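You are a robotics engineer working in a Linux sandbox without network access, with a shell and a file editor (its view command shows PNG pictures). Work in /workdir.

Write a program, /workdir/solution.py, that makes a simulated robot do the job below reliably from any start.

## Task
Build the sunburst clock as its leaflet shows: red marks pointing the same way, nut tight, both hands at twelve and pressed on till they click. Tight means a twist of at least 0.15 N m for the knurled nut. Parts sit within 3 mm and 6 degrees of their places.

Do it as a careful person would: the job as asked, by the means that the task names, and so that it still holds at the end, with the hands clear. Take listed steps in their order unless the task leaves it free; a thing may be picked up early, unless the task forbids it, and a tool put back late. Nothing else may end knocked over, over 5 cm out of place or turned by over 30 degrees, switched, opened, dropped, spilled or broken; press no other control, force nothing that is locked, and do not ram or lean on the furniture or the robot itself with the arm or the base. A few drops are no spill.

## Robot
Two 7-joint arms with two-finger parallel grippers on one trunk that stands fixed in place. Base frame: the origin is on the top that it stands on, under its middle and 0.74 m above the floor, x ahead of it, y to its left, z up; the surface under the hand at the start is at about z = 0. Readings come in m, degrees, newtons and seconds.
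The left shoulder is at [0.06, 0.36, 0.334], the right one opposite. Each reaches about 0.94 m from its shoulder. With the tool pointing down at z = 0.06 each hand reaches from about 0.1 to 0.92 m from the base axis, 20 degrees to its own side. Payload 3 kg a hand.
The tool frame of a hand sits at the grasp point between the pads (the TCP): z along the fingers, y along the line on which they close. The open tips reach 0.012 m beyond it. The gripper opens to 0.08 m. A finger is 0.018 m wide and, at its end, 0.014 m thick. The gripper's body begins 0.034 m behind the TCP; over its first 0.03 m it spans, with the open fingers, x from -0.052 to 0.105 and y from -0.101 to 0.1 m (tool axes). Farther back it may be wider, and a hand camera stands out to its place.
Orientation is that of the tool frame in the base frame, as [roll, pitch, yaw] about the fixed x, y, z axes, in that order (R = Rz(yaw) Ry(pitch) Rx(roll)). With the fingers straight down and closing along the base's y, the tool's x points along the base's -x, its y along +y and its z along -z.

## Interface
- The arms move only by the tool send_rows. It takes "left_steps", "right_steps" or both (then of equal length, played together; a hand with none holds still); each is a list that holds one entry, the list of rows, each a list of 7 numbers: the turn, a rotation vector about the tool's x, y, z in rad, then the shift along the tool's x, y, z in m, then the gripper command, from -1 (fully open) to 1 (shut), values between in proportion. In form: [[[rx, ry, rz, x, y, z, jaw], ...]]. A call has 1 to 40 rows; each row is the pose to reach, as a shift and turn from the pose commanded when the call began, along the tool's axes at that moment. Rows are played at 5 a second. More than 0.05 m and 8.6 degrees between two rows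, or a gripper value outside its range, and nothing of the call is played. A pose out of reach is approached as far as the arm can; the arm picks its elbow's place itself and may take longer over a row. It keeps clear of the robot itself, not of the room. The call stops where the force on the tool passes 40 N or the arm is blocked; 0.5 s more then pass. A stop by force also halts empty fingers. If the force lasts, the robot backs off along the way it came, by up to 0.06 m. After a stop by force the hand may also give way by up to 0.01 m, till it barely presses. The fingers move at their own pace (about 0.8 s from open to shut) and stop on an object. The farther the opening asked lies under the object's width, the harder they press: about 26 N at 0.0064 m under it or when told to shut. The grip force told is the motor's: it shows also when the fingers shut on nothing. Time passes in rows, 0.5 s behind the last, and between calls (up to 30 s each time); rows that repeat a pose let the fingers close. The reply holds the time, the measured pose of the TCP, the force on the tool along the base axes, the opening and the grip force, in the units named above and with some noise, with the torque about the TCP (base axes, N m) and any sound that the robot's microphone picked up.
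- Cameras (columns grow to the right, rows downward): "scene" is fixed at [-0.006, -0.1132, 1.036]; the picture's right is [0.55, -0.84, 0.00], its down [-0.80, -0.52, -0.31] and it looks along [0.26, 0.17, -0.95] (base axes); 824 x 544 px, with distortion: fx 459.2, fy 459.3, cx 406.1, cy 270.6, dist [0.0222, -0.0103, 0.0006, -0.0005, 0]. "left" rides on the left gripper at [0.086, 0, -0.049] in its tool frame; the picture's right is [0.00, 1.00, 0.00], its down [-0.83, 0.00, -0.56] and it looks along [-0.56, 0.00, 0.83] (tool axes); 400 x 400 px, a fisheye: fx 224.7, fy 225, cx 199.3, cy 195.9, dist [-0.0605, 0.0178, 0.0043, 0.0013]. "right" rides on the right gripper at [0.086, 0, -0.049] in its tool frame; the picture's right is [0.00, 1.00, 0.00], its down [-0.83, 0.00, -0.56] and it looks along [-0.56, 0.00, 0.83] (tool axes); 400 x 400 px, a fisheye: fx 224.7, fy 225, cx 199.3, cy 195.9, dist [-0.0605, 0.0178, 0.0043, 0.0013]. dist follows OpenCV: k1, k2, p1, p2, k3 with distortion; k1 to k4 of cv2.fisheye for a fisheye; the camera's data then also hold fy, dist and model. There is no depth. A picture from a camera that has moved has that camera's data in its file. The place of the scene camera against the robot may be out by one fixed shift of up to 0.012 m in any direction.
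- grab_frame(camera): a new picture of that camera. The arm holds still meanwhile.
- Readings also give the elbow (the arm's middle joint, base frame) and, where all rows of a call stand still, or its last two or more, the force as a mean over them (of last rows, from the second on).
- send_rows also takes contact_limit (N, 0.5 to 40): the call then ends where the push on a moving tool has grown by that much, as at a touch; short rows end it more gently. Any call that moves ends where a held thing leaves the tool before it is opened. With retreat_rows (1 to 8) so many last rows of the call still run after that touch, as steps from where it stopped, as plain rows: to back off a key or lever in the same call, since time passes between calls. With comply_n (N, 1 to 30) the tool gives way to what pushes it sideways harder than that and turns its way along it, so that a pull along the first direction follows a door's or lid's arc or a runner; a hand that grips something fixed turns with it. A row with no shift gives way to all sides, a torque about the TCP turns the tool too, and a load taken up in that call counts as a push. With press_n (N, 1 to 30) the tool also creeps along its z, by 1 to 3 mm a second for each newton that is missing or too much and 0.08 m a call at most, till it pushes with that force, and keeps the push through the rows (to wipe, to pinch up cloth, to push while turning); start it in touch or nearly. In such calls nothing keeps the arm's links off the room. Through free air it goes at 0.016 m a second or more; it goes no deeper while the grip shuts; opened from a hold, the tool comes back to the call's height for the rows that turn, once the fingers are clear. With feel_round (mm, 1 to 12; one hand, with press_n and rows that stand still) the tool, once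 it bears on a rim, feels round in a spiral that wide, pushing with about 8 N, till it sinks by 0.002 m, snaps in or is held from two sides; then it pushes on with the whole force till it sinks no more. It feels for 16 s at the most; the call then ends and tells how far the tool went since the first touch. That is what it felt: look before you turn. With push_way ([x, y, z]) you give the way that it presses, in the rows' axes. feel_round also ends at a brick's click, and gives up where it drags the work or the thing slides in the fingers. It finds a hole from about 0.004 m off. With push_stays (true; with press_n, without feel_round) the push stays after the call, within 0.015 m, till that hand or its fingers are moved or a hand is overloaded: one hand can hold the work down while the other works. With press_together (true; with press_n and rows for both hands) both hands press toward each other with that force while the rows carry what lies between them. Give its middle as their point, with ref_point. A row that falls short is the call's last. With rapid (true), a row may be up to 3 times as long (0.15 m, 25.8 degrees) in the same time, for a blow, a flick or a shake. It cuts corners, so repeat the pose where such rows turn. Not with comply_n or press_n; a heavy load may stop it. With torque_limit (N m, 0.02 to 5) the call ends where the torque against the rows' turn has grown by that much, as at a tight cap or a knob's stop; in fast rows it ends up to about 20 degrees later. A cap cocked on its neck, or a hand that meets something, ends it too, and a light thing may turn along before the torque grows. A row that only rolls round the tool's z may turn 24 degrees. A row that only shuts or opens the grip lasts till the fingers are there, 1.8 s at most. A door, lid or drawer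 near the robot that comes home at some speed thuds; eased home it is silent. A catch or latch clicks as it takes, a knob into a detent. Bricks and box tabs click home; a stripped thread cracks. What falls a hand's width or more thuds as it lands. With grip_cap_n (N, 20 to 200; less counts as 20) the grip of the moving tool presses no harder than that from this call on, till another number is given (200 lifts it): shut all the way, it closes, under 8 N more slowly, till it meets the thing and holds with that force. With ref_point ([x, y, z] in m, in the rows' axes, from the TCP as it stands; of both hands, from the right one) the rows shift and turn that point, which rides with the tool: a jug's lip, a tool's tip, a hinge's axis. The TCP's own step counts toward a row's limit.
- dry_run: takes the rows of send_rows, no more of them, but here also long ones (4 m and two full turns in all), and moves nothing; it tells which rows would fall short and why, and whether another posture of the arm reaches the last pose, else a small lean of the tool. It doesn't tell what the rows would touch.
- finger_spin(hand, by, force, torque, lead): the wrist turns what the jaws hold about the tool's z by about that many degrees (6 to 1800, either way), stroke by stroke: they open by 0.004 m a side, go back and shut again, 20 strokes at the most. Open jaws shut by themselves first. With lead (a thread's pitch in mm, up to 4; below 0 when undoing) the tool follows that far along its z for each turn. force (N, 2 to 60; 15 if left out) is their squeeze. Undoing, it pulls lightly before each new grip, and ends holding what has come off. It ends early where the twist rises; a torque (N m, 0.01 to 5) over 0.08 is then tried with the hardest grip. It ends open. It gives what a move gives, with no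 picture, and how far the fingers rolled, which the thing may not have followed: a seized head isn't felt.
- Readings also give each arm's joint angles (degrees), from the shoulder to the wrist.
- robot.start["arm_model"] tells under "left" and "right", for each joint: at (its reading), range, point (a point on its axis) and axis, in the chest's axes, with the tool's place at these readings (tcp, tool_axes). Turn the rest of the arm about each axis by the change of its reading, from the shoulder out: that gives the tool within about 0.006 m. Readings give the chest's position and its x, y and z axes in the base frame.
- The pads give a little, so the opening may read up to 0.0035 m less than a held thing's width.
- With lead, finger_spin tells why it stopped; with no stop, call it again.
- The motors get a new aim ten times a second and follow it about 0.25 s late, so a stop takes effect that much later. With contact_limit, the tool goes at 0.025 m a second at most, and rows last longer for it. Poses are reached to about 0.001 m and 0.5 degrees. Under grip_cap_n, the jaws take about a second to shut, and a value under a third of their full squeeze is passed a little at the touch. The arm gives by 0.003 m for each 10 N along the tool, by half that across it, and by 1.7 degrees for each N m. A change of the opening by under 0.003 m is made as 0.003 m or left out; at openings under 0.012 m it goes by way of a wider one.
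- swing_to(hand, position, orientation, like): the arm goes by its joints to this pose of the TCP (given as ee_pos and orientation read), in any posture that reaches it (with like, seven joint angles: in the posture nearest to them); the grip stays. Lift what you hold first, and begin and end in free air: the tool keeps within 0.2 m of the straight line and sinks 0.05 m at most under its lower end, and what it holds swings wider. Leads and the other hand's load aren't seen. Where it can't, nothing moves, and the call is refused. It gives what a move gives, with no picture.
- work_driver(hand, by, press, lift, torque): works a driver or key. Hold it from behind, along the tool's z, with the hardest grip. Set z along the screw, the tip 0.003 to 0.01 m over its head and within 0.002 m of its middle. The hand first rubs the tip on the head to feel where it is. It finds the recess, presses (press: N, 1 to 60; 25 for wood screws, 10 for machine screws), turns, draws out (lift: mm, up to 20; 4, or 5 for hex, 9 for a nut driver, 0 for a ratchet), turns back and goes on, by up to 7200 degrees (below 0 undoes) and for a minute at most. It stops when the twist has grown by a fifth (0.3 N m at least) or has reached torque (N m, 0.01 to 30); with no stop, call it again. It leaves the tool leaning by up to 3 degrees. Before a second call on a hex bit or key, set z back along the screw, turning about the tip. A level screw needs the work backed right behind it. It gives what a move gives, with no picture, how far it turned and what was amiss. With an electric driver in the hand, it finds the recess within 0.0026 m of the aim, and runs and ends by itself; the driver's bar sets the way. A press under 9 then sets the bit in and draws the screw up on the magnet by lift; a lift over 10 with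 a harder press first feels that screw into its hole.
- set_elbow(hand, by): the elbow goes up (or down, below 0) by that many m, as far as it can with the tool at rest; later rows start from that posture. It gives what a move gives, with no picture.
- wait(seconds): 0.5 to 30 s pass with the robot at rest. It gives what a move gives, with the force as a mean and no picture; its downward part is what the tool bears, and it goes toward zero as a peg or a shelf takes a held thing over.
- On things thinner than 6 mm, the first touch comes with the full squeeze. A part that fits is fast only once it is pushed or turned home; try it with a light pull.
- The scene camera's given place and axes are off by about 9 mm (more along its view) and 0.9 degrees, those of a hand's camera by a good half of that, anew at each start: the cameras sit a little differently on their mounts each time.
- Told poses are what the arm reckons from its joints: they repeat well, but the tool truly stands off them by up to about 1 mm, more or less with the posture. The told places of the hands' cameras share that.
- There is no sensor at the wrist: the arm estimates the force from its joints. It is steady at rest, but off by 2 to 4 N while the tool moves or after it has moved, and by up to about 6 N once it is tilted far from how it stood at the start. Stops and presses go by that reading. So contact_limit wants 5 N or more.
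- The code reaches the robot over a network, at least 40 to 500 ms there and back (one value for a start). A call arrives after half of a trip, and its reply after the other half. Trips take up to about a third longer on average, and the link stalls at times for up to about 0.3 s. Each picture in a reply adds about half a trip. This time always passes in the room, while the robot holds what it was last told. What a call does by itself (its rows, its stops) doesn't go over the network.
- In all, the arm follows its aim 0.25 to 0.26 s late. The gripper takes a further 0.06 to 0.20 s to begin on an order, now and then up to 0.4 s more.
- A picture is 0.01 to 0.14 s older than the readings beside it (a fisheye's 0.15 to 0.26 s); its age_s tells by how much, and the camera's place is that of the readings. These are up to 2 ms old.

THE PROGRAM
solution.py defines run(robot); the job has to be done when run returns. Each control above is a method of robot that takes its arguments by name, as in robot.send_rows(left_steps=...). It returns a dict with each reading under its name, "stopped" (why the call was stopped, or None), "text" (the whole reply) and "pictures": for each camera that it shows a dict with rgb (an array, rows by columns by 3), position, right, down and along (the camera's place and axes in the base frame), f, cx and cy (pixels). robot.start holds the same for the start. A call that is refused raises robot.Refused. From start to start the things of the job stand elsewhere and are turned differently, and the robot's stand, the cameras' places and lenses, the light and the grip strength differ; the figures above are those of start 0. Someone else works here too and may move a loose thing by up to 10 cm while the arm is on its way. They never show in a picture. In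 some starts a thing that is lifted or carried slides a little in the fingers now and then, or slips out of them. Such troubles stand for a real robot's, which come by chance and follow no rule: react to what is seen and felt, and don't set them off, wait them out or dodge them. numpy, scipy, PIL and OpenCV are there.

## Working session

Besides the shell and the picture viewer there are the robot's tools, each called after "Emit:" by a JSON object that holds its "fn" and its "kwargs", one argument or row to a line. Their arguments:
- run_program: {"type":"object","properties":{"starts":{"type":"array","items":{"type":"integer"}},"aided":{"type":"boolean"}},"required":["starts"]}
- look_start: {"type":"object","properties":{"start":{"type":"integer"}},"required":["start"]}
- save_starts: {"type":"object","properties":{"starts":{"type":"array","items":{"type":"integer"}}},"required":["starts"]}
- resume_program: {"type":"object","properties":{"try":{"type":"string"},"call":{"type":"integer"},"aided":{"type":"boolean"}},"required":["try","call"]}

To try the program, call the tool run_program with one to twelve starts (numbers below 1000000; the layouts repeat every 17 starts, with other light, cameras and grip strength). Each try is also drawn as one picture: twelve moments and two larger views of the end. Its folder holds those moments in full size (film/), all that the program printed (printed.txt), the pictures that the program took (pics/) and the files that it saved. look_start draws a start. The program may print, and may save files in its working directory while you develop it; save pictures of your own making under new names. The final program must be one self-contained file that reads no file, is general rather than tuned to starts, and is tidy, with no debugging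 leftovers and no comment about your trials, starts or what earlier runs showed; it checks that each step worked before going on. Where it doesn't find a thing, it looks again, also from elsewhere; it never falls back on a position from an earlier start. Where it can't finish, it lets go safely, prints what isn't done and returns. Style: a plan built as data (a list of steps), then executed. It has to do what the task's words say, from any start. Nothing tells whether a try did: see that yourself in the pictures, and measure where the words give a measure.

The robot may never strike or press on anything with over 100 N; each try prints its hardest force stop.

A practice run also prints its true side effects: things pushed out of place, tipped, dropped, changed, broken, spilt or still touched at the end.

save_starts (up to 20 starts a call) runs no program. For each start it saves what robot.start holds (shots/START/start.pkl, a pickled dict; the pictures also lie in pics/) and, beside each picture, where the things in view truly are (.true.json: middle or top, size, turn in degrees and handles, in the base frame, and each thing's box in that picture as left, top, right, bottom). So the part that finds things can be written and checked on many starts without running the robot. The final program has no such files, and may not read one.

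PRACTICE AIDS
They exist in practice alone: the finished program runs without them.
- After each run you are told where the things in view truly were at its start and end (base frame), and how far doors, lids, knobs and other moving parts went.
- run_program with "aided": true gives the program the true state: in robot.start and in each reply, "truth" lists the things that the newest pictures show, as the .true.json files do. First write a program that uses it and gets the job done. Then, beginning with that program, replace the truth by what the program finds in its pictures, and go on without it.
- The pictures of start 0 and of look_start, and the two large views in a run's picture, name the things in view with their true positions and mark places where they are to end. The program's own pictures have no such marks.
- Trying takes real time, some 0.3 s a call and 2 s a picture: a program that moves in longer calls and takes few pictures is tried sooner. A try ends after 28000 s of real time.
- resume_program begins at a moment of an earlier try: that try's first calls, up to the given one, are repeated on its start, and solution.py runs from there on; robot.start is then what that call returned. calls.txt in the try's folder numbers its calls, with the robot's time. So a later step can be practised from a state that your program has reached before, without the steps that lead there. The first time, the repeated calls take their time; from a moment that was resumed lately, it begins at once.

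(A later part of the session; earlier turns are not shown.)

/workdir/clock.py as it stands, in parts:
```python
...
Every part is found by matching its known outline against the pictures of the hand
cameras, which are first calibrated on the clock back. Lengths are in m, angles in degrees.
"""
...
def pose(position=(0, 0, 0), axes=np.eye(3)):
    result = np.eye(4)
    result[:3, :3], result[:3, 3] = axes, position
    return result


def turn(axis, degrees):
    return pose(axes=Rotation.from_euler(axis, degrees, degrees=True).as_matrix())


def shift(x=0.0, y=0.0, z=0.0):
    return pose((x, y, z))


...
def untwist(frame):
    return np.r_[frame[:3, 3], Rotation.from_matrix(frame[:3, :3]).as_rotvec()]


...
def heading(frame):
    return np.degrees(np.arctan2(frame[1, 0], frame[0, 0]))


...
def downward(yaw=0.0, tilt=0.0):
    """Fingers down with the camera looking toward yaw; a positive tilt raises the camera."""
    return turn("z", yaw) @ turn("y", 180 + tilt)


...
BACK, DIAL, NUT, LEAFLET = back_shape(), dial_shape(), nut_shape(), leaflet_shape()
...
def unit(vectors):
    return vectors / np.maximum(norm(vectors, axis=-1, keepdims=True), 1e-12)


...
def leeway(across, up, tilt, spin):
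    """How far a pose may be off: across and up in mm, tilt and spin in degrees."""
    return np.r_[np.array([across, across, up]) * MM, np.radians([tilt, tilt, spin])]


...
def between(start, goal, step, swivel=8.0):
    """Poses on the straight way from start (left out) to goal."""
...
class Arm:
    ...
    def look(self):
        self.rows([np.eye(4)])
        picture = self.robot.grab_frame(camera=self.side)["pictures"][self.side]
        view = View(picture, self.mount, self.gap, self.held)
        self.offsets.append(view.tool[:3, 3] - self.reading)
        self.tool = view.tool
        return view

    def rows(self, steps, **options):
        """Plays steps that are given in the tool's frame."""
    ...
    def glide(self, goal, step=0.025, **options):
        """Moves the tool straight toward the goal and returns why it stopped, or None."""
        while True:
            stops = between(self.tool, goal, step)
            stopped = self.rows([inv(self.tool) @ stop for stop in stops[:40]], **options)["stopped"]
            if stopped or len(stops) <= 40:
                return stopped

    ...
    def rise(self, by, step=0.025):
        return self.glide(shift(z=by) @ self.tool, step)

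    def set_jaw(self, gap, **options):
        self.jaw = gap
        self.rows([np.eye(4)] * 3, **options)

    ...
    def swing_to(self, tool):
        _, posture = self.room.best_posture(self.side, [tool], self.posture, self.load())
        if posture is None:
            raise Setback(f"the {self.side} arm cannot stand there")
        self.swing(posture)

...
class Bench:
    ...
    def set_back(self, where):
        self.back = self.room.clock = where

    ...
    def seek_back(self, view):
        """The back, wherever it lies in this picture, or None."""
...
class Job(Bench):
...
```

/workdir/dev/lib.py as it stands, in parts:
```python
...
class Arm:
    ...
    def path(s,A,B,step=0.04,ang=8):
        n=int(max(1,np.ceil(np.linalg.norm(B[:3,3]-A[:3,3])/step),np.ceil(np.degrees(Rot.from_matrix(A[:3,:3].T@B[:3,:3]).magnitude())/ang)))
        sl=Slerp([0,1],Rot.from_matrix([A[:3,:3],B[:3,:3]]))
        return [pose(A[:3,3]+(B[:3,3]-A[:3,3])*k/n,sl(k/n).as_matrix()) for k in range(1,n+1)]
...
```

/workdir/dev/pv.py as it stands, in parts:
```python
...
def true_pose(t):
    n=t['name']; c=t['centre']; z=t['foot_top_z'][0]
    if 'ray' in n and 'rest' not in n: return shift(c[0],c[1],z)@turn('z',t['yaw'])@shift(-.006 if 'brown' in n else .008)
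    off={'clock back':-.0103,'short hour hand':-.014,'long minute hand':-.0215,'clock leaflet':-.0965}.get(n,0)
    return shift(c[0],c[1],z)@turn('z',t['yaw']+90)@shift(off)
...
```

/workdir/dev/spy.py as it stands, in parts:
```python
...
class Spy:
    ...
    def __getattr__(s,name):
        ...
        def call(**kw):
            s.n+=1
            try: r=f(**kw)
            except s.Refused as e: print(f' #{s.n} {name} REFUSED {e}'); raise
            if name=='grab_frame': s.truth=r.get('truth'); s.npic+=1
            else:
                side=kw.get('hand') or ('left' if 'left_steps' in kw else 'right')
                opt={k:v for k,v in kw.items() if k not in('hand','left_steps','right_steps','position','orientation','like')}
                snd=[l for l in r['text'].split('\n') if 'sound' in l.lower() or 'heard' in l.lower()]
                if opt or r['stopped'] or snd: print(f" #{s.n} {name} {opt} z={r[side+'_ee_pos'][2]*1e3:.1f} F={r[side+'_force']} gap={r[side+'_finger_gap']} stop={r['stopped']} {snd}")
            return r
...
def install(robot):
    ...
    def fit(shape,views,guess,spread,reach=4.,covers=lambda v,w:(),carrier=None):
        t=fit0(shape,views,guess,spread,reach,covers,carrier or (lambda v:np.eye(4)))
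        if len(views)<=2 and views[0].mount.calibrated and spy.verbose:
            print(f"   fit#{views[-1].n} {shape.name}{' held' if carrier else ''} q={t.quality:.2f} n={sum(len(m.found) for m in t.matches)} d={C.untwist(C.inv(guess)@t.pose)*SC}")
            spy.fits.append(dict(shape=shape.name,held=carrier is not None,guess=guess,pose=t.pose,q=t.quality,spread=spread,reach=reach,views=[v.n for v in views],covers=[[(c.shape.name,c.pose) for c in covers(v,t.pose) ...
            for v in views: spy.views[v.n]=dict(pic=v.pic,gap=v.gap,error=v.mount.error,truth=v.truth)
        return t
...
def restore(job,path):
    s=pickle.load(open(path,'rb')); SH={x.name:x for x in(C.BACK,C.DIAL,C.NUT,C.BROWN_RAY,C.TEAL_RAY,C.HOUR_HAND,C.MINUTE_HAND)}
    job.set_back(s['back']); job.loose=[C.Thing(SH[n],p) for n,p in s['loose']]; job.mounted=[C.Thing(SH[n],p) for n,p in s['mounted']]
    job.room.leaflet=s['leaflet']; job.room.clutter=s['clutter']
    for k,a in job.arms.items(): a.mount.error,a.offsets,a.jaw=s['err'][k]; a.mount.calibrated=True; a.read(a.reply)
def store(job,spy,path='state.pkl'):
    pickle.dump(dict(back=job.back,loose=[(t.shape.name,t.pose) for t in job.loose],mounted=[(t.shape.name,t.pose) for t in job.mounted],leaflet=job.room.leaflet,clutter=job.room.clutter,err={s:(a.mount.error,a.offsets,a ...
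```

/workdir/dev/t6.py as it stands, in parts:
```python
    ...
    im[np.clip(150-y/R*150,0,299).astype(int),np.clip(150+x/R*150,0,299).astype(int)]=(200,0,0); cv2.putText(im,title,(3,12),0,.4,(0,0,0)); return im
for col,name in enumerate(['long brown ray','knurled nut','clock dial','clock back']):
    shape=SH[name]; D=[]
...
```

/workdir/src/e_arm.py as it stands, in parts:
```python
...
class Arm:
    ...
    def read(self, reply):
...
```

View /workdir/dev/v.png

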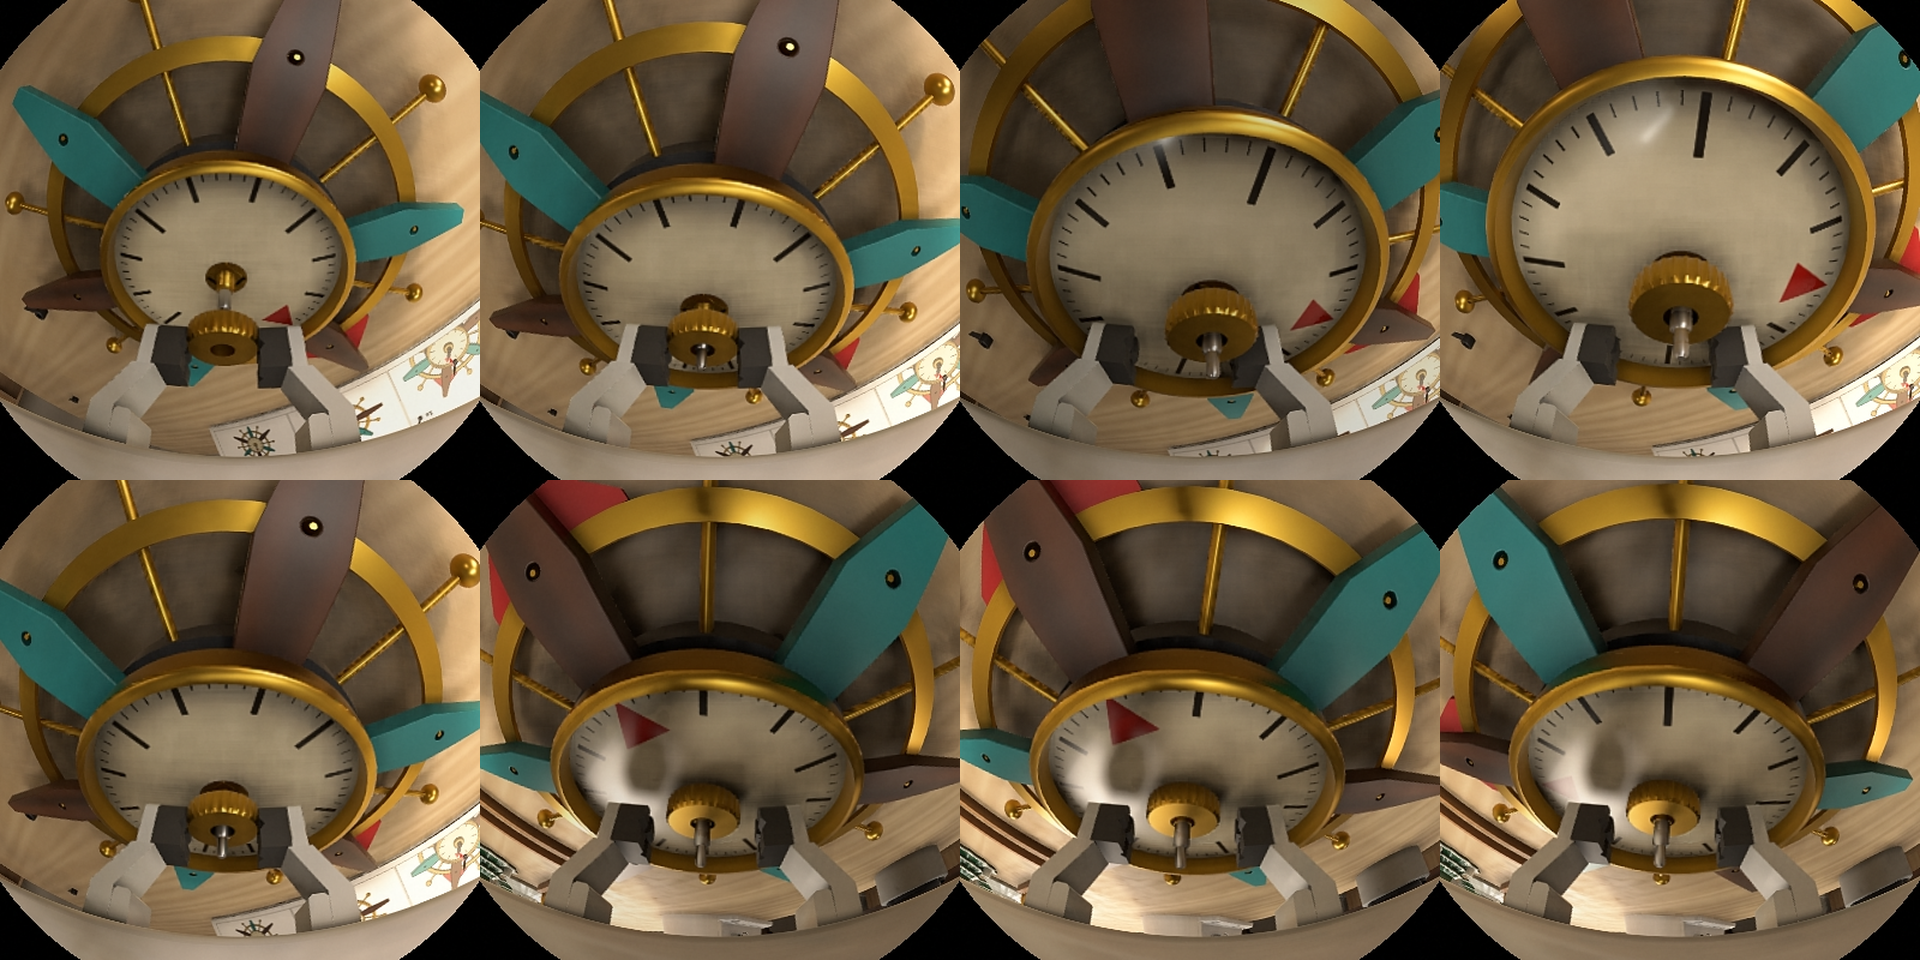

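```bash
cd /workdir; cat > solution.py <<'EOF'
import sys; sys.path[:0]=['/workdir','/workdir/dev']
import spy as S, time, pickle, traceback
from clock import *
def run(robot):
    spy=S.install(robot); spy.verbose=False; job=Job(spy); S.restore(job,'/workdir/runs/007_start8/state.pkl')
    def truth(): print('   truth',[(t['name'][:9],t['centre'],t['yaw'],t['foot_top_z'][0]) for t in spy.truth if t['name'] in('knurled nut','clock back')])
    arm=job.arms['left']; arm.jaw=arm.gap
    try:
        v=arm.look(); truth()
        b=job.seek_back(v); print('back',b.quality,b.pose[:3,3]*1e3,heading(b.pose)); job.set_back(b.pose)
        n=fit(NUT,[v],job.back@shift(z=.030),leeway(.3,2,.1,1),4); print('nut',n.quality,(inv(job.back)@n.pose)[:3,3]*1e3)
        def rep(tag):
            d=inv(job.back)@arm.tool
            print(tag,'t',arm.reply['t'],'p',d[:3,3]*1e3,round(heading(d),1),'F',arm.force,'tq',arm.reply[arm.side+'_ft_torque'],arm.gap,(arm.reply['stopped'] or '')[:60],[l for l in arm.reply['text'].split('\n') if not l.startswith(('left','right','chest','t:','stopped'))])
        yaw=heading(arm.tool)-180; z=.030+.0145
        for k in range(6):
            T0=shift(*job.back[:2,3],z)@downward(yaw)
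            arm.glide(T0); rep('start')
            arm.set_jaw(0.0); rep('shut')
            arm.rows([np.eye(4)]*6,press_n=12); rep('press')
            r=arm.rows([turn('z',a) for a in np.arange(3,90.1,3)],press_n=12,torque_limit=0.25); rep(f'turn{k}')
            if r['stopped']:
                for j in range(8):
                    arm.rows([turn('z',a) for a in (1,2,2,2)],press_n=12); rep('more')
            arm.rows([shift(z=-.003)]); rep('ease')
            arm.set_jaw(0.04); rep('open')
            v=arm.look(); truth()
            b=job.seek_back(v); print('back',b.quality,b.pose[:3,3]*1e3,heading(b.pose)); job.set_back(b.pose)
            n=fit(NUT,[v],job.back@shift(z=.030),leeway(.3,2,.1,1),4); print('nut',n.quality,(inv(job.back)@n.pose)[:3,3]*1e3)
            if r['stopped']: break
        arm.rise(0.06); S.store(job,spy)
    except Exception: traceback.print_exc(file=sys.stdout)
EOF
sed -i "s/if opt or r\['stopped'\] or snd: print/if s.verbose and (opt or r['stopped'] or snd): print/" dev/spy.py
```

```text
(no output)
```

Emit:
{"fn": "resume_program", "kwargs": {
  "try": "008_start8",
  "call": 297,
  "aided": true
}}

```text
start 8: the program ran to its end; ended at 651 s after 51 calls; force stops 0; side effects: none; picture: runs/010_start8/film.png
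truly, at the start (base frame, m): clock back middle [0.358, 0.007, 0.028], turned -91.0 degrees; long brown ray middle [0.337, 0.254, 0.014], turned 86.0 degrees; long brown ray middle [0.43, 0.25, 0.014], turned 88.0 degrees; long brown ray middle [0.524, 0.247, 0.014], turned 90.0 degrees; short teal ray middle [0.383, 0.238, 0.014], turned 86.0 degrees; short teal ray middle [0.477, 0.235, 0.014], turned 88.0 degrees; short teal ray middle [0.571, 0.231, 0.014], turned 90.0 degrees; clock dial middle [0.466, -0.262, 0.007], turned -31.0 degrees; knurled nut middle [0.188, -0.175, 0.005], turned 163.0 degrees; short hour hand middle [0.271, -0.18, 0.005], turned 144.0 degrees; long minute hand middle [0.383, -0.433, 0.005], turned 177.0 degrees; clock leaflet middle [0.667, -0.062, 0.133], turned -92.0 degrees; ray rest middle [0.451, 0.241, 0.005], turned -92.0 degrees; medium tree tier middle [0.445, 0.535, 0.031], turned -108.0 degrees; star middle [0.29, 0.4, 0.035], turned -90.0 degrees; yellow peg light middle [0.309, 0.447, 0.025], turned -150.0 degrees
truly, at the end (base frame, m): clock back middle [0.359, 0.012, 0.028], turned -106.0 degrees; long brown ray middle [0.325, 0.105, 0.022], turned 104.0 degrees; long brown ray middle [0.282, -0.051, 0.022], turned -136.0 degrees; long brown ray middle [0.439, -0.011, 0.022], turned -16.0 degrees; short teal ray middle [0.368, -0.063, 0.022], turned -76.0 degrees; short teal ray middle [0.272, 0.036, 0.022], turned 164.0 degrees; short teal ray middle [0.406, 0.07, 0.022], turned 44.0 degrees; clock dial middle [0.349, 0.014, 0.032], turned -101.0 degrees; knurled nut middle [0.349, 0.014, 0.033], turned 124.0 degrees; short hour hand middle [0.271, -0.18, 0.005], turned 144.0 degrees; long minute hand middle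 [0.383, -0.433, 0.005], turned 177.0 degrees; ray rest middle [0.451, 0.241, 0.005], turned -92.0 degrees; clock leaflet middle [0.667, -0.062, 0.133], turned -92.0 degrees; star middle [0.29, 0.4, 0.035], turned -90.0 degrees; yellow peg light middle [0.309, 0.447, 0.025], turned -150.0 degrees; red peg light middle [0.271, 0.447, 0.025], turned -150.0 degrees
0.034], -79.0, 0.029)]
back 0.7588235294117647 [349.52  15.24   0.19] -18.037482945613455
nut 0.918918918918919 [ 0.22 -0.02 30.07]
start t 603.4 p [ 0.43  0.4  41.86] -28.2 F [-0.1 -1.9 -0.4] tq [0.24, -0.08, -0.05] 0.0403  []
shut t 605.1 p [ 0.33  0.37 41.86] -28.4 F [-0.7 -2.   0.2] tq [0.16, -0.08, -0.03] 0.0245  []
press t 607.0 p [ 0.36  0.28 41.86] -28.4 F [-1.2  1.6 11.1] tq [0.17, -0.06, -0.04] 0.0245  []
turn3 t 616.3 p [ 1.85  0.55 41.36] -113.2 F [ 4.9  0.8 10.5] tq [0.15, 0.17, 0.1] 0.0245  []
ease t 617.2 p [ 1.03  0.49 41.26] -113.1 F [ 4.4 -1.2  2. ] tq [0.05, 0.04, 0.1] 0.0245  []
open t 618.7 p [ 0.3   0.46 40.86] -113.2 F [ 2.  -0.4  2. ] tq [0.15, 0.12, -0.03] 0.0396  []
   truth [('clock bac', [0.36, 0.012, 0.028], -106.0, 0.0), ('knurled n', [0.35, 0.015, 0.034], -162.0, 0.029)]
back 0.7650602409638554 [349.33  14.6    0.21] -16.220402749582156
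nut 0.918918918918919 [ 0.14 -0.07 29.89]
start t 623.4 p [ 0.83  0.48 44.3 ] -30.1 F [ 1.1 -0.1  1. ] tq [0.0, 0.06, 0.02] 0.0396  []
shut t 625.1 p [ 0.83  0.48 44.2 ] -30.2 F [ 0.4 -0.7  1. ] tq [0.01, 0.05, 0.02] 0.0241  []
press t 627.1 p [ 0.85  0.39 44.2 ] -30.2 F [-0.2  3.  12.1] tq [0.02, 0.07, 0.01] 0.0241  []
turn4 t 634.7 p [ 0.43 -0.68 42.9 ] -107.3 F [0.8 0.2 1. ] tq [-0.01, 0.03, -0.08] 0.0238 stopped in row 27 (left hand): the torque grew by the amount []
more t 636.2 p [ 0.46 -0.77 42.9 ] -109.1 F [ 0.3  3.2 12.3] tq [0.11, 0.1, 0.13] 0.0238  []
more t 637.8 p [ 0.46 -0.77 42.9 ] -111.0 F [-0.2  3.5 11.1] tq [0.02, 0.14, 0.19] 0.0238  []
more t 639.3 p [ 0.39 -0.9  42.9 ] -113.0 F [ 1.   3.4 13.1] tq [0.17, 0.15, 0.19] 0.0238  []
more t 640.4 p [ 0.39 -0.9  42.9 ] -114.8 F [ 0.5  2.6 12.2] tq [0.2, 0.12, 0.18] 0.0238  []
more t 641.3 p [ 0.43 -0.68 42.8 ] -115.0 F [ 1.4  2.3 12.2] tq [0.23, 0.09, 0.09] 0.0238  []
more t 642.2 p [ 0.46 -0.77 42.8 ] -115.0 F [ 1.8  2.6 11.7] tq [0.22, 0.19, 0.06] 0.0238  []
more t 643.0 p [ 0.46 -0.77 42.8 ] -115.0 F [ 1.7  2.2 11.7] tq [0.26, 0.15, 0.07] 0.0238  []
more t 644.0 p [ 0.46 -0.77 42.8 ] -115.0 F [ 1.7  2.3 11.6] tq [0.24, 0.14, 0.06] 0.0238  []
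ease t 645.6 p [-1.33 -1.08 42.81] -115.0 F [ 3.2 -1.3  2.7] tq [0.27, 0.05, -0.09] 0.0238  []
open t 647.3 p [-1.26 -0.96 41.71] -115.0 F [ 1.1 -2.   0.7] tq [0.25, 0.1, 0.02] 0.04  []
   truth [('clock bac', [0.359, 0.012, 0.028], -106.0, 0.0), ('knurled n', [0.349, 0.014, 0.033], 124.0, 0.029)]
back 0.75 [348.07  14.46   0.51] -15.587107701397077
nut 0.918918918918919 [ 0.17 -0.   29.5 ]
```

```bash
cd /workdir; cat runs/010_start8/printed.txt | cut -c1-200 | head -40; python3 - <<'EOF'
import json
for l in open('runs/010_start8/calls.txt').read().split('\n')[-16:]: print(l)
EOF
```

```text
   truth [('clock bac', [0.356, 0.012, 0.028], -108.0, 0.0), ('knurled n', [0.347, 0.015, 0.035], 175.0, 0.03)]
back 0.7988165680473372 [346.34  14.62   0.48] -18.029357498437122
nut 0.8648648648648649 [ 0.04  0.03 31.03]
start t 542.6 p [-0.34 -0.06 43.85] -28.3 F [1.1 0.7 0.5] tq [-0.01, 0.07, 0.03] 0.0382  []
shut t 544.3 p [-0.28 -0.25 43.95] -28.3 F [1.1 1.3 0.8] tq [-0.06, 0.04, 0.07] 0.0241  []
press t 546.1 p [-0.28 -0.25 43.95] -28.3 F [-0.6  4.7 13.4] tq [-0.01, 0.07, 0.04] 0.0241  []
turn0 t 552.7 p [-0.21  0.19 43.65] -113.8 F [1.5 3.8 9.2] tq [0.1, 0.02, 0.07] 0.0238  []
ease t 553.7 p [ 0.73 -0.13 43.65] -113.3 F [-0.3 -0.2 -0.4] tq [0.17, 0.07, 0.06] 0.0238  []
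open t 556.2 p [-2.37  0.02 42.45] -113.8 F [ 1.9 -1.   0.4] tq [0.13, 0.3, -0.07] 0.04  []
   truth [('clock bac', [0.358, 0.011, 0.028], -108.0, 0.0), ('knurled n', [0.348, 0.014, 0.035], 92.0, 0.03)]
back 0.7616279069767442 [348.08  14.36   0.21] -17.88135286082402
nut 0.918918918918919 [ 0.11  0.03 30.74]
start t 561.8 p [ 1.85  0.4  45.11] -28.5 F [ 0.1  0.  -0.7] tq [-0.06, -0.04, 0.04] 0.04  []
shut t 563.3 p [ 1.69  0.24 45.11] -28.5 F [0.1 0.  0. ] tq [-0.08, 0.05, 0.0] 0.0238  []
press t 565.2 p [ 1.69  0.24 45.01] -28.5 F [-0.3  3.7 10.7] tq [-0.06, 0.11, 0.04] 0.0238  []
turn1 t 572.1 p [ 0.48 -0.57 44.72] -112.9 F [-2.9  4.7 13.8] tq [0.06, 0.07, -0.05] 0.0238  []
ease t 573.0 p [ 0.74 -0.39 44.62] -112.9 F [-1.   2.3  7.8] tq [0.14, 0.18, -0.05] 0.0238  []
open t 575.0 p [ 0.74 -0.39 44.62] -112.9 F [ 2.2 -0.3 -0.1] tq [0.13, 0.16, -0.07] 0.04  []
   truth [('clock bac', [0.359, 0.012, 0.028], -108.0, 0.0), ('knurled n', [0.35, 0.015, 0.034], 7.0, 0.03)]
back 0.7640449438202247 [349.21  14.87   0.39] -18.034405477815888
nut 0.918918918918919 [ 0.17  0.09 30.31]
start t 579.6 p [ 1.01  0.23 41.28] -28.6 F [ 2.4 -0.7  1. ] tq [0.03, 0.21, -0.03] 0.04  []
shut t 581.5 p [ 0.91  0.2  41.28] -28.8 F [ 1.6 -1.8  0.8] tq [0.04, 0.19, -0.08] 0.0245  []
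press t 583.4 p [ 1.04  0.14 41.28] -28.7 F [ 1.1  1.8 11.7] tq [0.06, 0.25, -0.06] 0.0245  []
turn2 t 596.0 p [ 0.47 -0.05 40.78] -113.2 F [-0.3 -0.3  9.8] tq [0.25, 0.08, 0.02] 0.0245  []
ease t 596.9 p [ 0.53  0.07 40.78] -113.3 F [-0.2  1.8 10.2] tq [0.18, 0.07, 0.07] 0.0245  []
open t 598.8 p [ 0.53  0.07 40.78] -113.3 F [ 0.4 -0.7  1.6] tq [0.18, 0.06, 0.05] 0.0403  []
   truth [('clock bac', [0.36, 0.012, 0.028], -108.0, 0.0), ('knurled n', [0.35, 0.015, 0.034], -79.0, 0.029)]
back 0.7588235294117647 [349.52  15.24   0.19] -18.037482945613455
nut 0.918918918918919 [ 0.22 -0.02 30.07]
start t 603.4 p [ 0.43  0.4  41.86] -28.2 F [-0.1 -1.9 -0.4] tq [0.24, -0.08, -0.05] 0.0403  []
shut t 605.1 p [ 0.33  0.37 41.86] -28.4 F [-0.7 -2.   0.2] tq [0.16, -0.08, -0.03] 0.0245  []
press t 607.0 p [ 0.36  0.28 41.86] -28.4 F [-1.2  1.6 11.1] tq [0.17, -0.06, -0.04] 0.0245  []
turn3 t 616.3 p [ 1.85  0.55 41.36] -113.2 F [ 4.9  0.8 10.5] tq [0.15, 0.17, 0.1] 0.0245  []
ease t 617.2 p [ 1.03  0.49 41.26] -113.1 F [ 4.4 -1.2  2. ] tq [0.05, 0.04, 0.1] 0.0245  []
open t 618.7 p [ 0.3   0.46 40.86] -113.2 F [ 2.  -0.4  2. ] tq [0.15, 0.12, -0.03] 0.0396  []
   truth [('clock bac', [0.36, 0.012, 0.028], -106.0, 0.0), ('knurled n', [0.35, 0.015, 0.034], -162.0, 0.029)]
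back 0.7650602409638554 [349.33  14.6    0.21] -16.220402749582156
nut 0.918918918918919 [ 0.14 -0.07 29.89]
start t 623.4 p [ 0.83  0.48 44.3 ] -30.1 F [ 1.1 -0.1  1. ] tq [0.0, 0.06, 0.02] 0.0396  []
334 627.1 s send_rows
335 634.7 s send_rows
336 636.2 s send_rows
337 637.8 s send_rows
338 639.3 s send_rows
339 640.4 s send_rows
340 641.3 s send_rows
341 642.2 s send_rows
342 643.0 s send_rows
343 644.0 s send_rows
344 645.6 s send_rows
345 647.3 s send_rows
346 648.3 s send_rows
347 648.5 s grab_frame
348 650.7 s send_rows
```

```bash
cd /workdir; cat > solution.py <<'EOF'
import sys; sys.path[:0]=['/workdir','/workdir/dev']
import spy as S, time, pickle, traceback
from clock import *
def run(robot):
    spy=S.install(robot); spy.verbose=False; job=Job(spy); S.restore(job,'/workdir/runs/007_start8/state.pkl')
    def truth(): print('   truth',[(t['name'][:9],t['centre'],t['yaw'],t['foot_top_z'][0]) for t in spy.truth if t['name'] in('knurled nut','clock back')])
    arm=job.arms['left']; arm.jaw=arm.gap
    try:
        v=arm.look(); truth(); print([t for t in spy.truth if t['name']=='knurled nut'])
        b=job.seek_back(v); job.set_back(b.pose)
        def rep(tag):
            d=inv(job.back)@arm.tool
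            print(tag,'p',d[:3,3]*1e3,round(heading(d),1),'F',arm.force,'tq',arm.reply[arm.side+'_ft_torque'][2],arm.gap,(arm.reply['stopped'] or '')[:40],[l for l in arm.reply['text'].split('\n') if not l.startswith(('left','right','chest','t:','stopped'))] or '')
        yaw=heading(arm.tool)-180+140; z=.029+.0145
        def goto():
            T0=shift(*job.back[:2,3],z)@downward(yaw)
            for i in range(3):
                arm.glide(T0); rep('start')
                if norm(arm.tool[:3,3]-T0[:3,3])<.0005: break
        for k in range(6):
            goto()
            arm.set_jaw(0.0)
            r=arm.rows([turn('z',a) for a in np.arange(3,120.1,3)],press_n=14,torque_limit=0.2); rep(f'turn{k}')
            stop=r['stopped']
            arm.rows([shift(z=-.0003*max(arm.force[2],0))]); rep('ease')
            arm.set_jaw(0.036); rep('open')
            if stop: break
        arm.look(); truth()
        goto(); arm.look(); truth(); arm.set_jaw(0.0); rep('shut')
        arm.rows([np.eye(4)]*6,press_n=25); rep('press')
        for j in range(36):
            arm.rows([turn('z',a) for a in (1,2,2)],press_n=25); rep('more')
            if j%6==5: arm.look(); truth()
        arm.rows([shift(z=-.0003*max(arm.force[2],0))]); rep('ease')
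        arm.set_jaw(0.036)
        arm.rise(0.06); arm.look(); truth(); S.store(job,spy)
    except Exception: traceback.print_exc(file=sys.stdout)
EOF
```

```text
(no output)
```

Emit:
{"fn": "resume_program", "kwargs": {
  "try": "008_start8",
  "call": 297,
  "aided": true
}}

```text
start 8: the program ran to its end; ended at 681 s after 86 calls; force stops 0; side effects: none; picture: runs/011_start8/film.png
truly, at the start (base frame, m): clock back middle [0.358, 0.007, 0.028], turned -91.0 degrees; long brown ray middle [0.337, 0.254, 0.014], turned 86.0 degrees; long brown ray middle [0.43, 0.25, 0.014], turned 88.0 degrees; long brown ray middle [0.524, 0.247, 0.014], turned 90.0 degrees; short teal ray middle [0.383, 0.238, 0.014], turned 86.0 degrees; short teal ray middle [0.477, 0.235, 0.014], turned 88.0 degrees; short teal ray middle [0.571, 0.231, 0.014], turned 90.0 degrees; clock dial middle [0.466, -0.262, 0.007], turned -31.0 degrees; knurled nut middle [0.188, -0.175, 0.005], turned 163.0 degrees; short hour hand middle [0.271, -0.18, 0.005], turned 144.0 degrees; long minute hand middle [0.383, -0.433, 0.005], turned 177.0 degrees; clock leaflet middle [0.667, -0.062, 0.133], turned -92.0 degrees; ray rest middle [0.451, 0.241, 0.005], turned -92.0 degrees; medium tree tier middle [0.445, 0.535, 0.031], turned -108.0 degrees; star middle [0.29, 0.4, 0.035], turned -90.0 degrees; yellow peg light middle [0.309, 0.447, 0.025], turned -150.0 degrees
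truly, at the end (base frame, m): clock back middle [0.356, 0.008, 0.028], turned -126.0 degrees; long brown ray middle [0.359, 0.107, 0.022], turned 84.0 degrees; long brown ray middle [0.262, -0.024, 0.022], turned -156.0 degrees; long brown ray middle [0.424, -0.042, 0.022], turned -36.0 degrees; short teal ray middle [0.339, -0.066, 0.022], turned -96.0 degrees; short teal ray middle [0.284, 0.061, 0.022], turned 144.0 degrees; short teal ray middle [0.422, 0.046, 0.022], turned 24.0 degrees; clock dial middle [0.349, 0.014, 0.032], turned -127.0 degrees; knurled nut middle [0.348, 0.014, 0.033], turned 70.0 degrees; short hour hand middle [0.271, -0.18, 0.005], turned 144.0 degrees; long minute hand middle [0.383, -0.433, 0.005], turned 177.0 degrees; ray rest middle [0.451, 0.241, 0.005], turned -92.0 degrees; clock leaflet middle [0.667, -0.062, 0.133], turned -92.0 degrees; star middle [0.29, 0.4, 0.035], turned -90.0 degrees; yellow peg light middle [0.309, 0.447, 0.025], turned -150.0 degrees; red peg light middle [0.271, 0.447, 0.025], turned -150.0 degrees
 [ 0.74 -1.11 40.7 ] 90.0 F [-2.8  4.2 25.9] tq 0.19 0.0241  
more p [ 0.74 -1.11 40.7 ] 88.0 F [-3.3  4.3 27.6] tq 0.42 0.0241  
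   truth [('clock bac', [0.357, 0.011, 0.028], -108.0, 0.0), ('knurled n', [0.347, 0.014, 0.033], 117.0, 0.029)]
more p [ 1.09 -1.3  40.63] 86.1 F [-2.   3.7 27.1] tq 0.26 0.0241  
more p [ 1.09 -1.3  40.63] 84.3 F [-2.2  0.5 25.6] tq 0.27 0.0241  
more p [ 1.18 -1.27 40.63] 82.4 F [-2.5 -0.7 25.5] tq 0.22 0.0241  
more p [ 1.28 -1.24 40.63] 80.3 F [-2.7  0.  26.7] tq 0.37 0.0241  
more p [ 1.28 -1.24 40.63] 78.5 F [-1.1 -1.  25.7] tq 0.47 0.0241  
more p [ 1.28 -1.24 40.63] 76.4 F [-0.8 -2.1 22.9] tq 0.35 0.0241  
   truth [('clock bac', [0.358, 0.01, 0.028], -109.0, 0.0), ('knurled n', [0.348, 0.014, 0.033], 106.0, 0.029)]
more p [ 1.3  -1.3  40.56] 74.5 F [-0.7 -1.6 22.7] tq 0.45 0.0241  
more p [ 1.24 -1.43 40.76] 72.5 F [ 0.4  0.  25.6] tq 0.5 0.0241  
more p [ 1.17 -1.55 40.66] 70.6 F [-0.2  1.  24.7] tq 0.41 0.0241  
more p [ 1.27 -1.52 40.66] 68.5 F [-1.5 -0.3 24.8] tq 0.57 0.0241  
more p [ 1.3  -1.62 40.66] 66.5 F [-1.6 -0.5 24.5] tq 0.62 0.0241  
more p [ 1.4  -1.58 40.66] 64.5 F [-2.7 -0.3 27.6] tq 0.52 0.0241  
   truth [('clock bac', [0.358, 0.01, 0.028], -112.0, 0.0), ('knurled n', [0.348, 0.013, 0.033], 94.0, 0.029)]
more p [ 1.56 -1.64 40.62] 62.6 F [-2.   0.5 24.8] tq 0.55 0.0241  
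more p [ 1.71 -1.8  40.62] 60.4 F [-0.8  0.3 24.4] tq 0.61 0.0241  
more p [ 1.97 -1.93 40.52] 58.8 F [-2.   1.3 26.3] tq 0.51 0.0241  
more p [ 2.09 -1.99 40.52] 56.6 F [-1.5  1.3 26.1] tq 0.43 0.0241  
more p [ 2.19 -1.96 40.52] 54.5 F [-0.7  0.7 25.4] tq 0.48 0.0241  
more p [ 2.31 -2.03 40.52] 52.7 F [-1.5 -1.2 25.2] tq 0.52 0.0241  
   truth [('clock bac', [0.358, 0.008, 0.028], -118.0, 0.0), ('knurled n', [0.349, 0.013, 0.033], 82.0, 0.029)]
more p [ 2.36 -1.81 40.57] 50.6 F [-0.7 -2.7 23.6] tq 0.63 0.0241  
more p [ 2.45 -1.78 40.57] 48.4 F [-0.3 -2.5 25.6] tq 0.38 0.0241  
more p [ 2.29 -1.94 40.57] 46.8 F [-2.2 -1.1 28. ] tq 0.5 0.0241  
more p [ 2.73 -2.   40.57] 44.6 F [ 1.  -4.6 24.2] tq 0.49 0.0241  
more p [ 2.51 -1.97 40.57] 42.5 F [ 1.6 -0.8 24.6] tq 0.47 0.0241  
more p [ 2.42 -2.   40.57] 40.4 F [-1.2 -3.8 24.9] tq 0.48 0.0241  
   truth [('clock bac', [0.358, 0.007, 0.028], -126.0, 0.0), ('knurled n', [0.349, 0.013, 0.033], 70.0, 0.029)]
ease p [ 1.01 -0.76 40.63] 39.7 F [ 0.9 -2.5  7.3] tq 0.16 0.0241  
   truth [('clock bac', [0.356, 0.008, 0.028], -126.0, 0.0), ('knurled n', [0.348, 0.014, 0.033], 70.0, 0.029)]
```

```bash
cd /workdir; cat runs/011_start8/printed.txt | cut -c1-260 | head -48
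```

```text
   truth [('clock bac', [0.356, 0.012, 0.028], -108.0, 0.0), ('knurled n', [0.347, 0.015, 0.035], 175.0, 0.03)]
[{'name': 'knurled nut', 'centre': [0.347, 0.015, 0.035], 'size': [0.026, 0.026, 0.009], 'yaw': 175.0, 'tilt': 0, 'foot_top_z': [0.03, 0.039]}]
start p [ 0.17  0.48 43.28] 112.0 F [ 1.2 -0.4 -0.6] tq -0.02 0.0382  
start p [-0.56 -0.81 43.08] 111.7 F [ 1.9  0.1 -0.3] tq -0.06 0.0382  
start p [ 0.49  0.48 43.48] 111.5 F [ 1.  -1.  -0.5] tq 0.04 0.0382  
turn0 p [ 1.    0.22 43.58] -8.3 F [ 2.5  1.4 12.1] tq 0.09 0.0241  
ease p [ 1.    0.22 43.58] -8.3 F [ 3.6 -0.8  3.2] tq 0.1 0.0241  
open p [ 0.96  0.   42.68] -8.3 F [ 2.1 -1.2  0.6] tq 0.1 0.036  
start p [-0.42  0.71 43.68] 111.5 F [ 0.6 -0.8  0.4] tq 0.05 0.036  
start p [-0.4  -0.65 43.58] 111.5 F [1.  0.3 1.8] tq 0.0 0.036  
start p [ 0.58  0.19 42.88] 112.1 F [ 0.3 -0.1  0.7] tq 0.15 0.036  
turn1 p [ 0.62  0.1  41.98] -7.8 F [-2.7  3.2 15.8] tq 0.06 0.0241  
ease p [ 0.17  0.17 41.98] -7.9 F [ 0.6 -1.   0.1] tq 0.05 0.0241  
open p [ 0.14  0.26 41.98] -8.2 F [ 0.1 -0.3  0.2] tq 0.03 0.036  
start p [ 0.33  0.01 43.38] 111.9 F [ 1.4 -1.2  0.9] tq -0.01 0.036  
turn2 p [ 0.11  0.04 42.78] -8.2 F [-0.7  2.3 12.9] tq 0.02 0.0238  
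ease p [ 0.11  0.04 42.78] -8.3 F [ 0.9 -0.8  1.1] tq -0.01 0.0238  
open p [ 0.11  0.04 42.78] -8.3 F [ 1.2 -1.2  0.3] tq 0.0 0.036  
start p [-0.11  0.07 43.28] 111.8 F [-0.1  0.3 -0.8] tq -0.05 0.036  
turn3 p [-0.24 -0.18 43.28] 78.0 F [-1.2 -1.   0.5] tq -0.06 0.0238 stopped in row 12 (left hand): the torqu 
ease p [-0.15 -0.15 43.28] 78.1 F [-1.6 -0.4  0.6] tq -0.05 0.0238  
open p [ 0.08 -0.18 43.38] 78.1 F [-0.5 -0.8  0.3] tq -0.03 0.0356  
   truth [('clock bac', [0.356, 0.012, 0.028], -108.0, 0.0), ('knurled n', [0.347, 0.015, 0.033], 137.0, 0.029)]
start p [ 0.06 -0.39 43.43] 111.9 F [ 1.3 -0.7 -0.4] tq 0.11 0.0356  
   truth [('clock bac', [0.356, 0.012, 0.028], -108.0, 0.0), ('knurled n', [0.347, 0.015, 0.033], 137.0, 0.029)]
shut p [-0.13 -0.45 43.37] 111.7 F [ 1.7 -0.9 -0.9] tq 0.11 0.0238  
press p [-0.   -0.51 43.17] 111.6 F [-4.   6.  24.8] tq 0.07 0.0238  
more p [ 0.16 -0.67 42.77] 109.8 F [-3.8  5.9 24. ] tq 0.09 0.0238  
more p [ 0.25 -0.64 42.77] 107.6 F [-4.4  3.9 25.5] tq 0.19 0.0238  
more p [ 0.28 -0.74 42.67] 106.0 F [-4.8  3.6 24.9] tq 0.24 0.0238  
more p [ 0.41 -0.8  42.57] 103.9 F [-4.1  3.  24.4] tq 0.05 0.0238  
more p [ 0.41 -0.8  42.57] 102.0 F [-3.3  3.1 25.9] tq 0.14 0.0238  
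more p [ 0.44 -0.89 42.57] 100.1 F [-3.3  2.7 26. ] tq 0.22 0.0238  
   truth [('clock bac', [0.357, 0.011, 0.028], -108.0, 0.0), ('knurled n', [0.347, 0.014, 0.033], 127.0, 0.029)]
more p [ 0.45 -0.89 42.5 ] 98.0 F [-3.9  1.8 25.8] tq 0.2 0.0241  
more p [ 0.7  -1.01 41.  ] 95.8 F [-3.4  2.  21.9] tq 0.22 0.0241  
more p [ 0.7  -1.01 40.7 ] 94.1 F [-2.5  2.7 25.7] tq 0.2 0.0241  
more p [ 0.74 -1.11 40.7 ] 92.0 F [-2.8  3.8 26. ] tq 0.2 0.0241  
more p [ 0.74 -1.11 40.7 ] 90.0 F [-2.8  4.2 25.9] tq 0.19 0.0241  
more p [ 0.74 -1.11 40.7 ] 88.0 F [-3.3  4.3 27.6] tq 0.42 0.0241  
   truth [('clock bac', [0.357, 0.011, 0.028], -108.0, 0.0), ('knurled n', [0.347, 0.014, 0.033], 117.0, 0.029)]
more p [ 1.09 -1.3  40.63] 86.1 F [-2.   3.7 27.1] tq 0.26 0.0241  
more p [ 1.09 -1.3  40.63] 84.3 F [-2.2  0.5 25.6] tq 0.27 0.0241  
more p [ 1.18 -1.27 40.63] 82.4 F [-2.5 -0.7 25.5] tq 0.22 0.0241  
more p [ 1.28 -1.24 40.63] 80.3 F [-2.7  0.  26.7] tq 0.37 0.0241  
more p [ 1.28 -1.24 40.63] 78.5 F [-1.1 -1.  25.7] tq 0.47 0.0241  
more p [ 1.28 -1.24 40.63] 76.4 F [-0.8 -2.1 22.9] tq 0.35 0.0241  
   truth [('clock bac', [0.358, 0.01, 0.028], -109.0, 0.0), ('knurled n', [0.348, 0.014, 0.033], 106.0, 0.029)]
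```

```bash
cd /workdir; tail -3 runs/011_start8/calls.txt; cat > solution.py <<'EOF'
import sys; sys.path[:0]=['/workdir','/workdir/dev']
import spy as S, time, pickle, traceback
from clock import *
def run(robot):
    spy=S.install(robot); spy.verbose=False; job=Job(spy); S.restore(job,'/workdir/runs/011_start8/state.pkl')
    arm=job.arms['left']; arm.offsets=[]; arm.read(arm.reply)
    rng=np.random.default_rng(0)
    try:
        goal=shift(.25,-.03,.12)@downward(60); arm.swing_to(goal); aim=goal
        def rep(tag): print(tag,(arm.tool[:3,3]-aim[:3,3])*1e3,np.degrees(untwist(inv(aim)@arm.tool)[3:]),arm.force)
        def to(g,step=.025,**o):
            nonlocal aim
            arm.rows([inv(aim)@s for s in between(aim,g,step)],**o); aim=g
        rep('swing'); to(aim); rep('still'); to(aim); rep('still')
        for size in (.2,.5,1,3,15):
            for i in range(4):
                d=unit(rng.normal(size=3)*[1,1,.3])*size*1e-3
                to(shift(*d)@aim); rep(f'{d*1e3}')
        to(aim); rep('still')
        for i in range(5): to(shift(z=-.002)@aim,.001); rep('down2')
        for i in range(3): to(shift(z=-.01)@aim,.001,contact_limit=6); rep('down10')
        to(shift(.19,-.1,.05)@downward(60)); rep('over')
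        to(shift(.19,-.1,.016)@downward(60)); rep('low')
        for i in range(3):
            r=arm.rows([shift(z=.001*k) for k in range(1,9)],contact_limit=6); print('touch',arm.tool[2,3]*1e3,arm.force,r['stopped'][:30])
            r=arm.rows([np.eye(4)]*4,press_n=4); print('press',arm.tool[2,3]*1e3,arm.force)
            arm.rise(.005); print('up',arm.tool[2,3]*1e3,arm.force)
        r=arm.rows([np.eye(4)]*6,press_n=5); print('press',arm.tool[2,3]*1e3,arm.force)
        arm.rise(.05)
    except Exception: traceback.print_exc(file=sys.stdout)
EOF
```

```text
381 679.6 s send_rows
382 680.7 s send_rows
383 680.9 s grab_frame
```

Emit:
{"fn": "resume_program", "kwargs": {
  "try": "011_start8",
  "call": 383,
  "aided": true
}}

```text
start 8: the program ran to its end; ended at 740 s after 46 calls; force stops 0; side effects: none; picture: runs/012_start8/film.png
truly, at the start (base frame, m): clock back middle [0.358, 0.007, 0.028], turned -91.0 degrees; long brown ray middle [0.337, 0.254, 0.014], turned 86.0 degrees; long brown ray middle [0.43, 0.25, 0.014], turned 88.0 degrees; long brown ray middle [0.524, 0.247, 0.014], turned 90.0 degrees; short teal ray middle [0.383, 0.238, 0.014], turned 86.0 degrees; short teal ray middle [0.477, 0.235, 0.014], turned 88.0 degrees; short teal ray middle [0.571, 0.231, 0.014], turned 90.0 degrees; clock dial middle [0.466, -0.262, 0.007], turned -31.0 degrees; knurled nut middle [0.188, -0.175, 0.005], turned 163.0 degrees; short hour hand middle [0.271, -0.18, 0.005], turned 144.0 degrees; long minute hand middle [0.383, -0.433, 0.005], turned 177.0 degrees; clock leaflet middle [0.667, -0.062, 0.133], turned -92.0 degrees; ray rest middle [0.451, 0.241, 0.005], turned -92.0 degrees; medium tree tier middle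 [0.445, 0.535, 0.031], turned -108.0 degrees; star middle [0.29, 0.4, 0.035], turned -90.0 degrees; yellow peg light middle [0.309, 0.447, 0.025], turned -150.0 degrees
truly, at the end (base frame, m): clock back middle [0.356, 0.008, 0.028], turned -126.0 degrees; long brown ray middle [0.359, 0.107, 0.022], turned 84.0 degrees; long brown ray middle [0.262, -0.024, 0.022], turned -156.0 degrees; long brown ray middle [0.424, -0.042, 0.022], turned -36.0 degrees; short teal ray middle [0.339, -0.066, 0.022], turned -96.0 degrees; short teal ray middle [0.284, 0.061, 0.022], turned 144.0 degrees; short teal ray middle [0.422, 0.046, 0.022], turned 24.0 degrees; clock dial middle [0.349, 0.014, 0.032], turned -127.0 degrees; knurled nut middle [0.348, 0.014, 0.033], turned 70.0 degrees; short hour hand middle [0.271, -0.18, 0.005], turned 144.0 degrees; long minute hand middle [0.383, -0.433, 0.005], turned 177.0 degrees; ray rest middle [0.451, 0.241, 0.005], turned -92.0 degrees
till [-0.1  0.   0.1] [-0.1 -0.2 -0. ] [ 1.4 -0.6  1.8]
[ 0.09 -0.1   0.15] [-0.19  0.1  -0.05] [-0.1 -0.2 -0. ] [ 1.4 -0.6  1.7]
[ 0.04 -0.19  0.04] [-0.23  0.29 -0.08] [-0.1 -0.2 -0. ] [ 1.4 -0.4  1.8]
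[ 0.16  0.12 -0.03] [-0.39  0.18 -0.06] [-0.1 -0.2 -0. ] [ 1.5 -0.7  1.8]
[-0.18 -0.09  0.  ] [-0.21  0.26 -0.06] [-0.1 -0.2 -0. ] [ 1.4 -0.4  1.6]
[-0.49 -0.05 -0.08] [0.28 0.31 0.02] [-0.1 -0.2 -0. ] [ 1.4 -0.6  1.7]
[-0.4  -0.3  -0.05] [ 0.18  0.01 -0.13] [-0.1 -0.2 -0. ] [1. 0. 1.]
[ 0.18  0.46 -0.02] [-0.11 -0.46 -0.01] [-0.1 -0.2 -0. ] [ 0.6 -0.2  0.9]
[ 0.45 -0.22  0.03] [-0.55 -0.24 -0.05] [-0.1 -0.2 -0. ] [ 0.8 -0.2  1. ]
[ 0.97  0.1  -0.24] [-0.32 -0.34  0.19] [-0.1 -0.2 -0. ] [ 1.1 -0.9  0.4]
[-0.89 -0.44  0.06] [0.47 0.1  0.13] [-0.1 -0.2 -0. ] [ 1.1 -0.8  0.4]
[-0.98 -0.2  -0.05] [0.35 0.31 0.17] [-0.1 -0.2 -0. ] [ 0.7 -0.9  1. ]
[0.91 0.36 0.18] [-0.46 -0.06 -0.01] [-0.1 -0.2 -0. ] [ 0.5 -0.9  0.8]
[-2.78 -0.55  1.  ] [ 0.11  0.49 -0.  ] [ 0.  -0.2 -0. ] [ 2.5 -1.2  0.9]
[ 2.23 -1.88  0.68] [-0.52  0.18  0.32] [-0.1 -0.2 -0. ] [ 1.2 -0.6  0.5]
[2.59 1.5  0.15] [-0.41 -0.43  0.06] [-0.1 -0.2 -0. ] [ 1.1 -0.8  1.2]
[-0.59  2.73  1.1 ] [ 0.17 -0.46 -0.04] [ 0.  -0.2 -0. ] [ 1.4 -1.2  0.1]
[12.1   8.83  0.72] [-0.33 -0.49 -0.06] [-0.1 -0.1 -0. ] [ 0.4 -1.1  0.4]
[-14.8   -0.05   2.41] [ 0.18  0.67 -0.07] [ 0.  -0.3 -0. ] [ 2.1 -0.5  0.7]
[-14.28   4.38   1.43] [-0.15  0.19 -0.5 ] [ 0.  -0.2 -0. ] [ 2.3 -1.1  1.6]
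[  7.52 -12.8   -2.15] [0.13 0.29 0.25] [-0.1 -0.2 -0. ] [ 0.7  0.5 -0.1]
still [ 0.13  0.29 -0.15] [ 0.  -0.2 -0. ] [1.3 0.1 0.1]
down2 [ 0.23  0.49 -0.35] [-0.1 -0.2 -0. ] [ 0.9 -0.7  1.2]
down2 [0.23 0.49 0.35] [-0.1 -0.2 -0. ] [ 0.9 -0.3  1.3]
down2 [0.13 0.39 0.45] [-0.1 -0.2 -0. ] [ 1.4 -0.8  0.6]
down2 [-0.07  0.09  0.55] [-0.1 -0.2 -0. ] [ 0.6 -0.8  1.1]
down2 [0.13 0.29 0.55] [-0.1 -0.2 -0. ] [ 1.2 -1.   2.1]
down10 [-0.07  0.39 -0.15] [-0.1 -0.2 -0. ] [0.4 0.1 1.2]
down10 [ 0.13 -0.01 -0.05] [-0.1 -0.2 -0. ] [ 0.7 -1.3  1.9]
down10 [ 0.33 -0.21  0.05] [-0.1 -0.2 -0. ] [-0.1  0.4  2.3]
over [ 0.  -0.1 -0.6] [-0.2 -0.3 -0.1] [ 0.7 -0.9  1.1]
low [-0.3 -0.3  0.2] [-0.1 -0.2 -0. ] [ 2.2 -0.1  2.6]
touch 12.3 [1.6 0.6 2.6] stopped in row 5 (left hand): 
press 12.3 [1.8 0.9 2.9]
up 17.0 [2.  0.8 0.6]
touch 12.4 [3.3 0.4 0.9] stopped in row 8 (left hand): 
press 12.4 [3.2 1.4 3.6]
up 16.2 [ 2.6 -0.5 -0.1]
touch 12.5 [1.2 0.3 0.9] stopped in row 6 (left hand): 
press 12.5 [1.1 0.9 3.6]
up 15.9 [ 2.1 -0.1  0.2]
press 12.3 [1.9 1.1 6.6]
```

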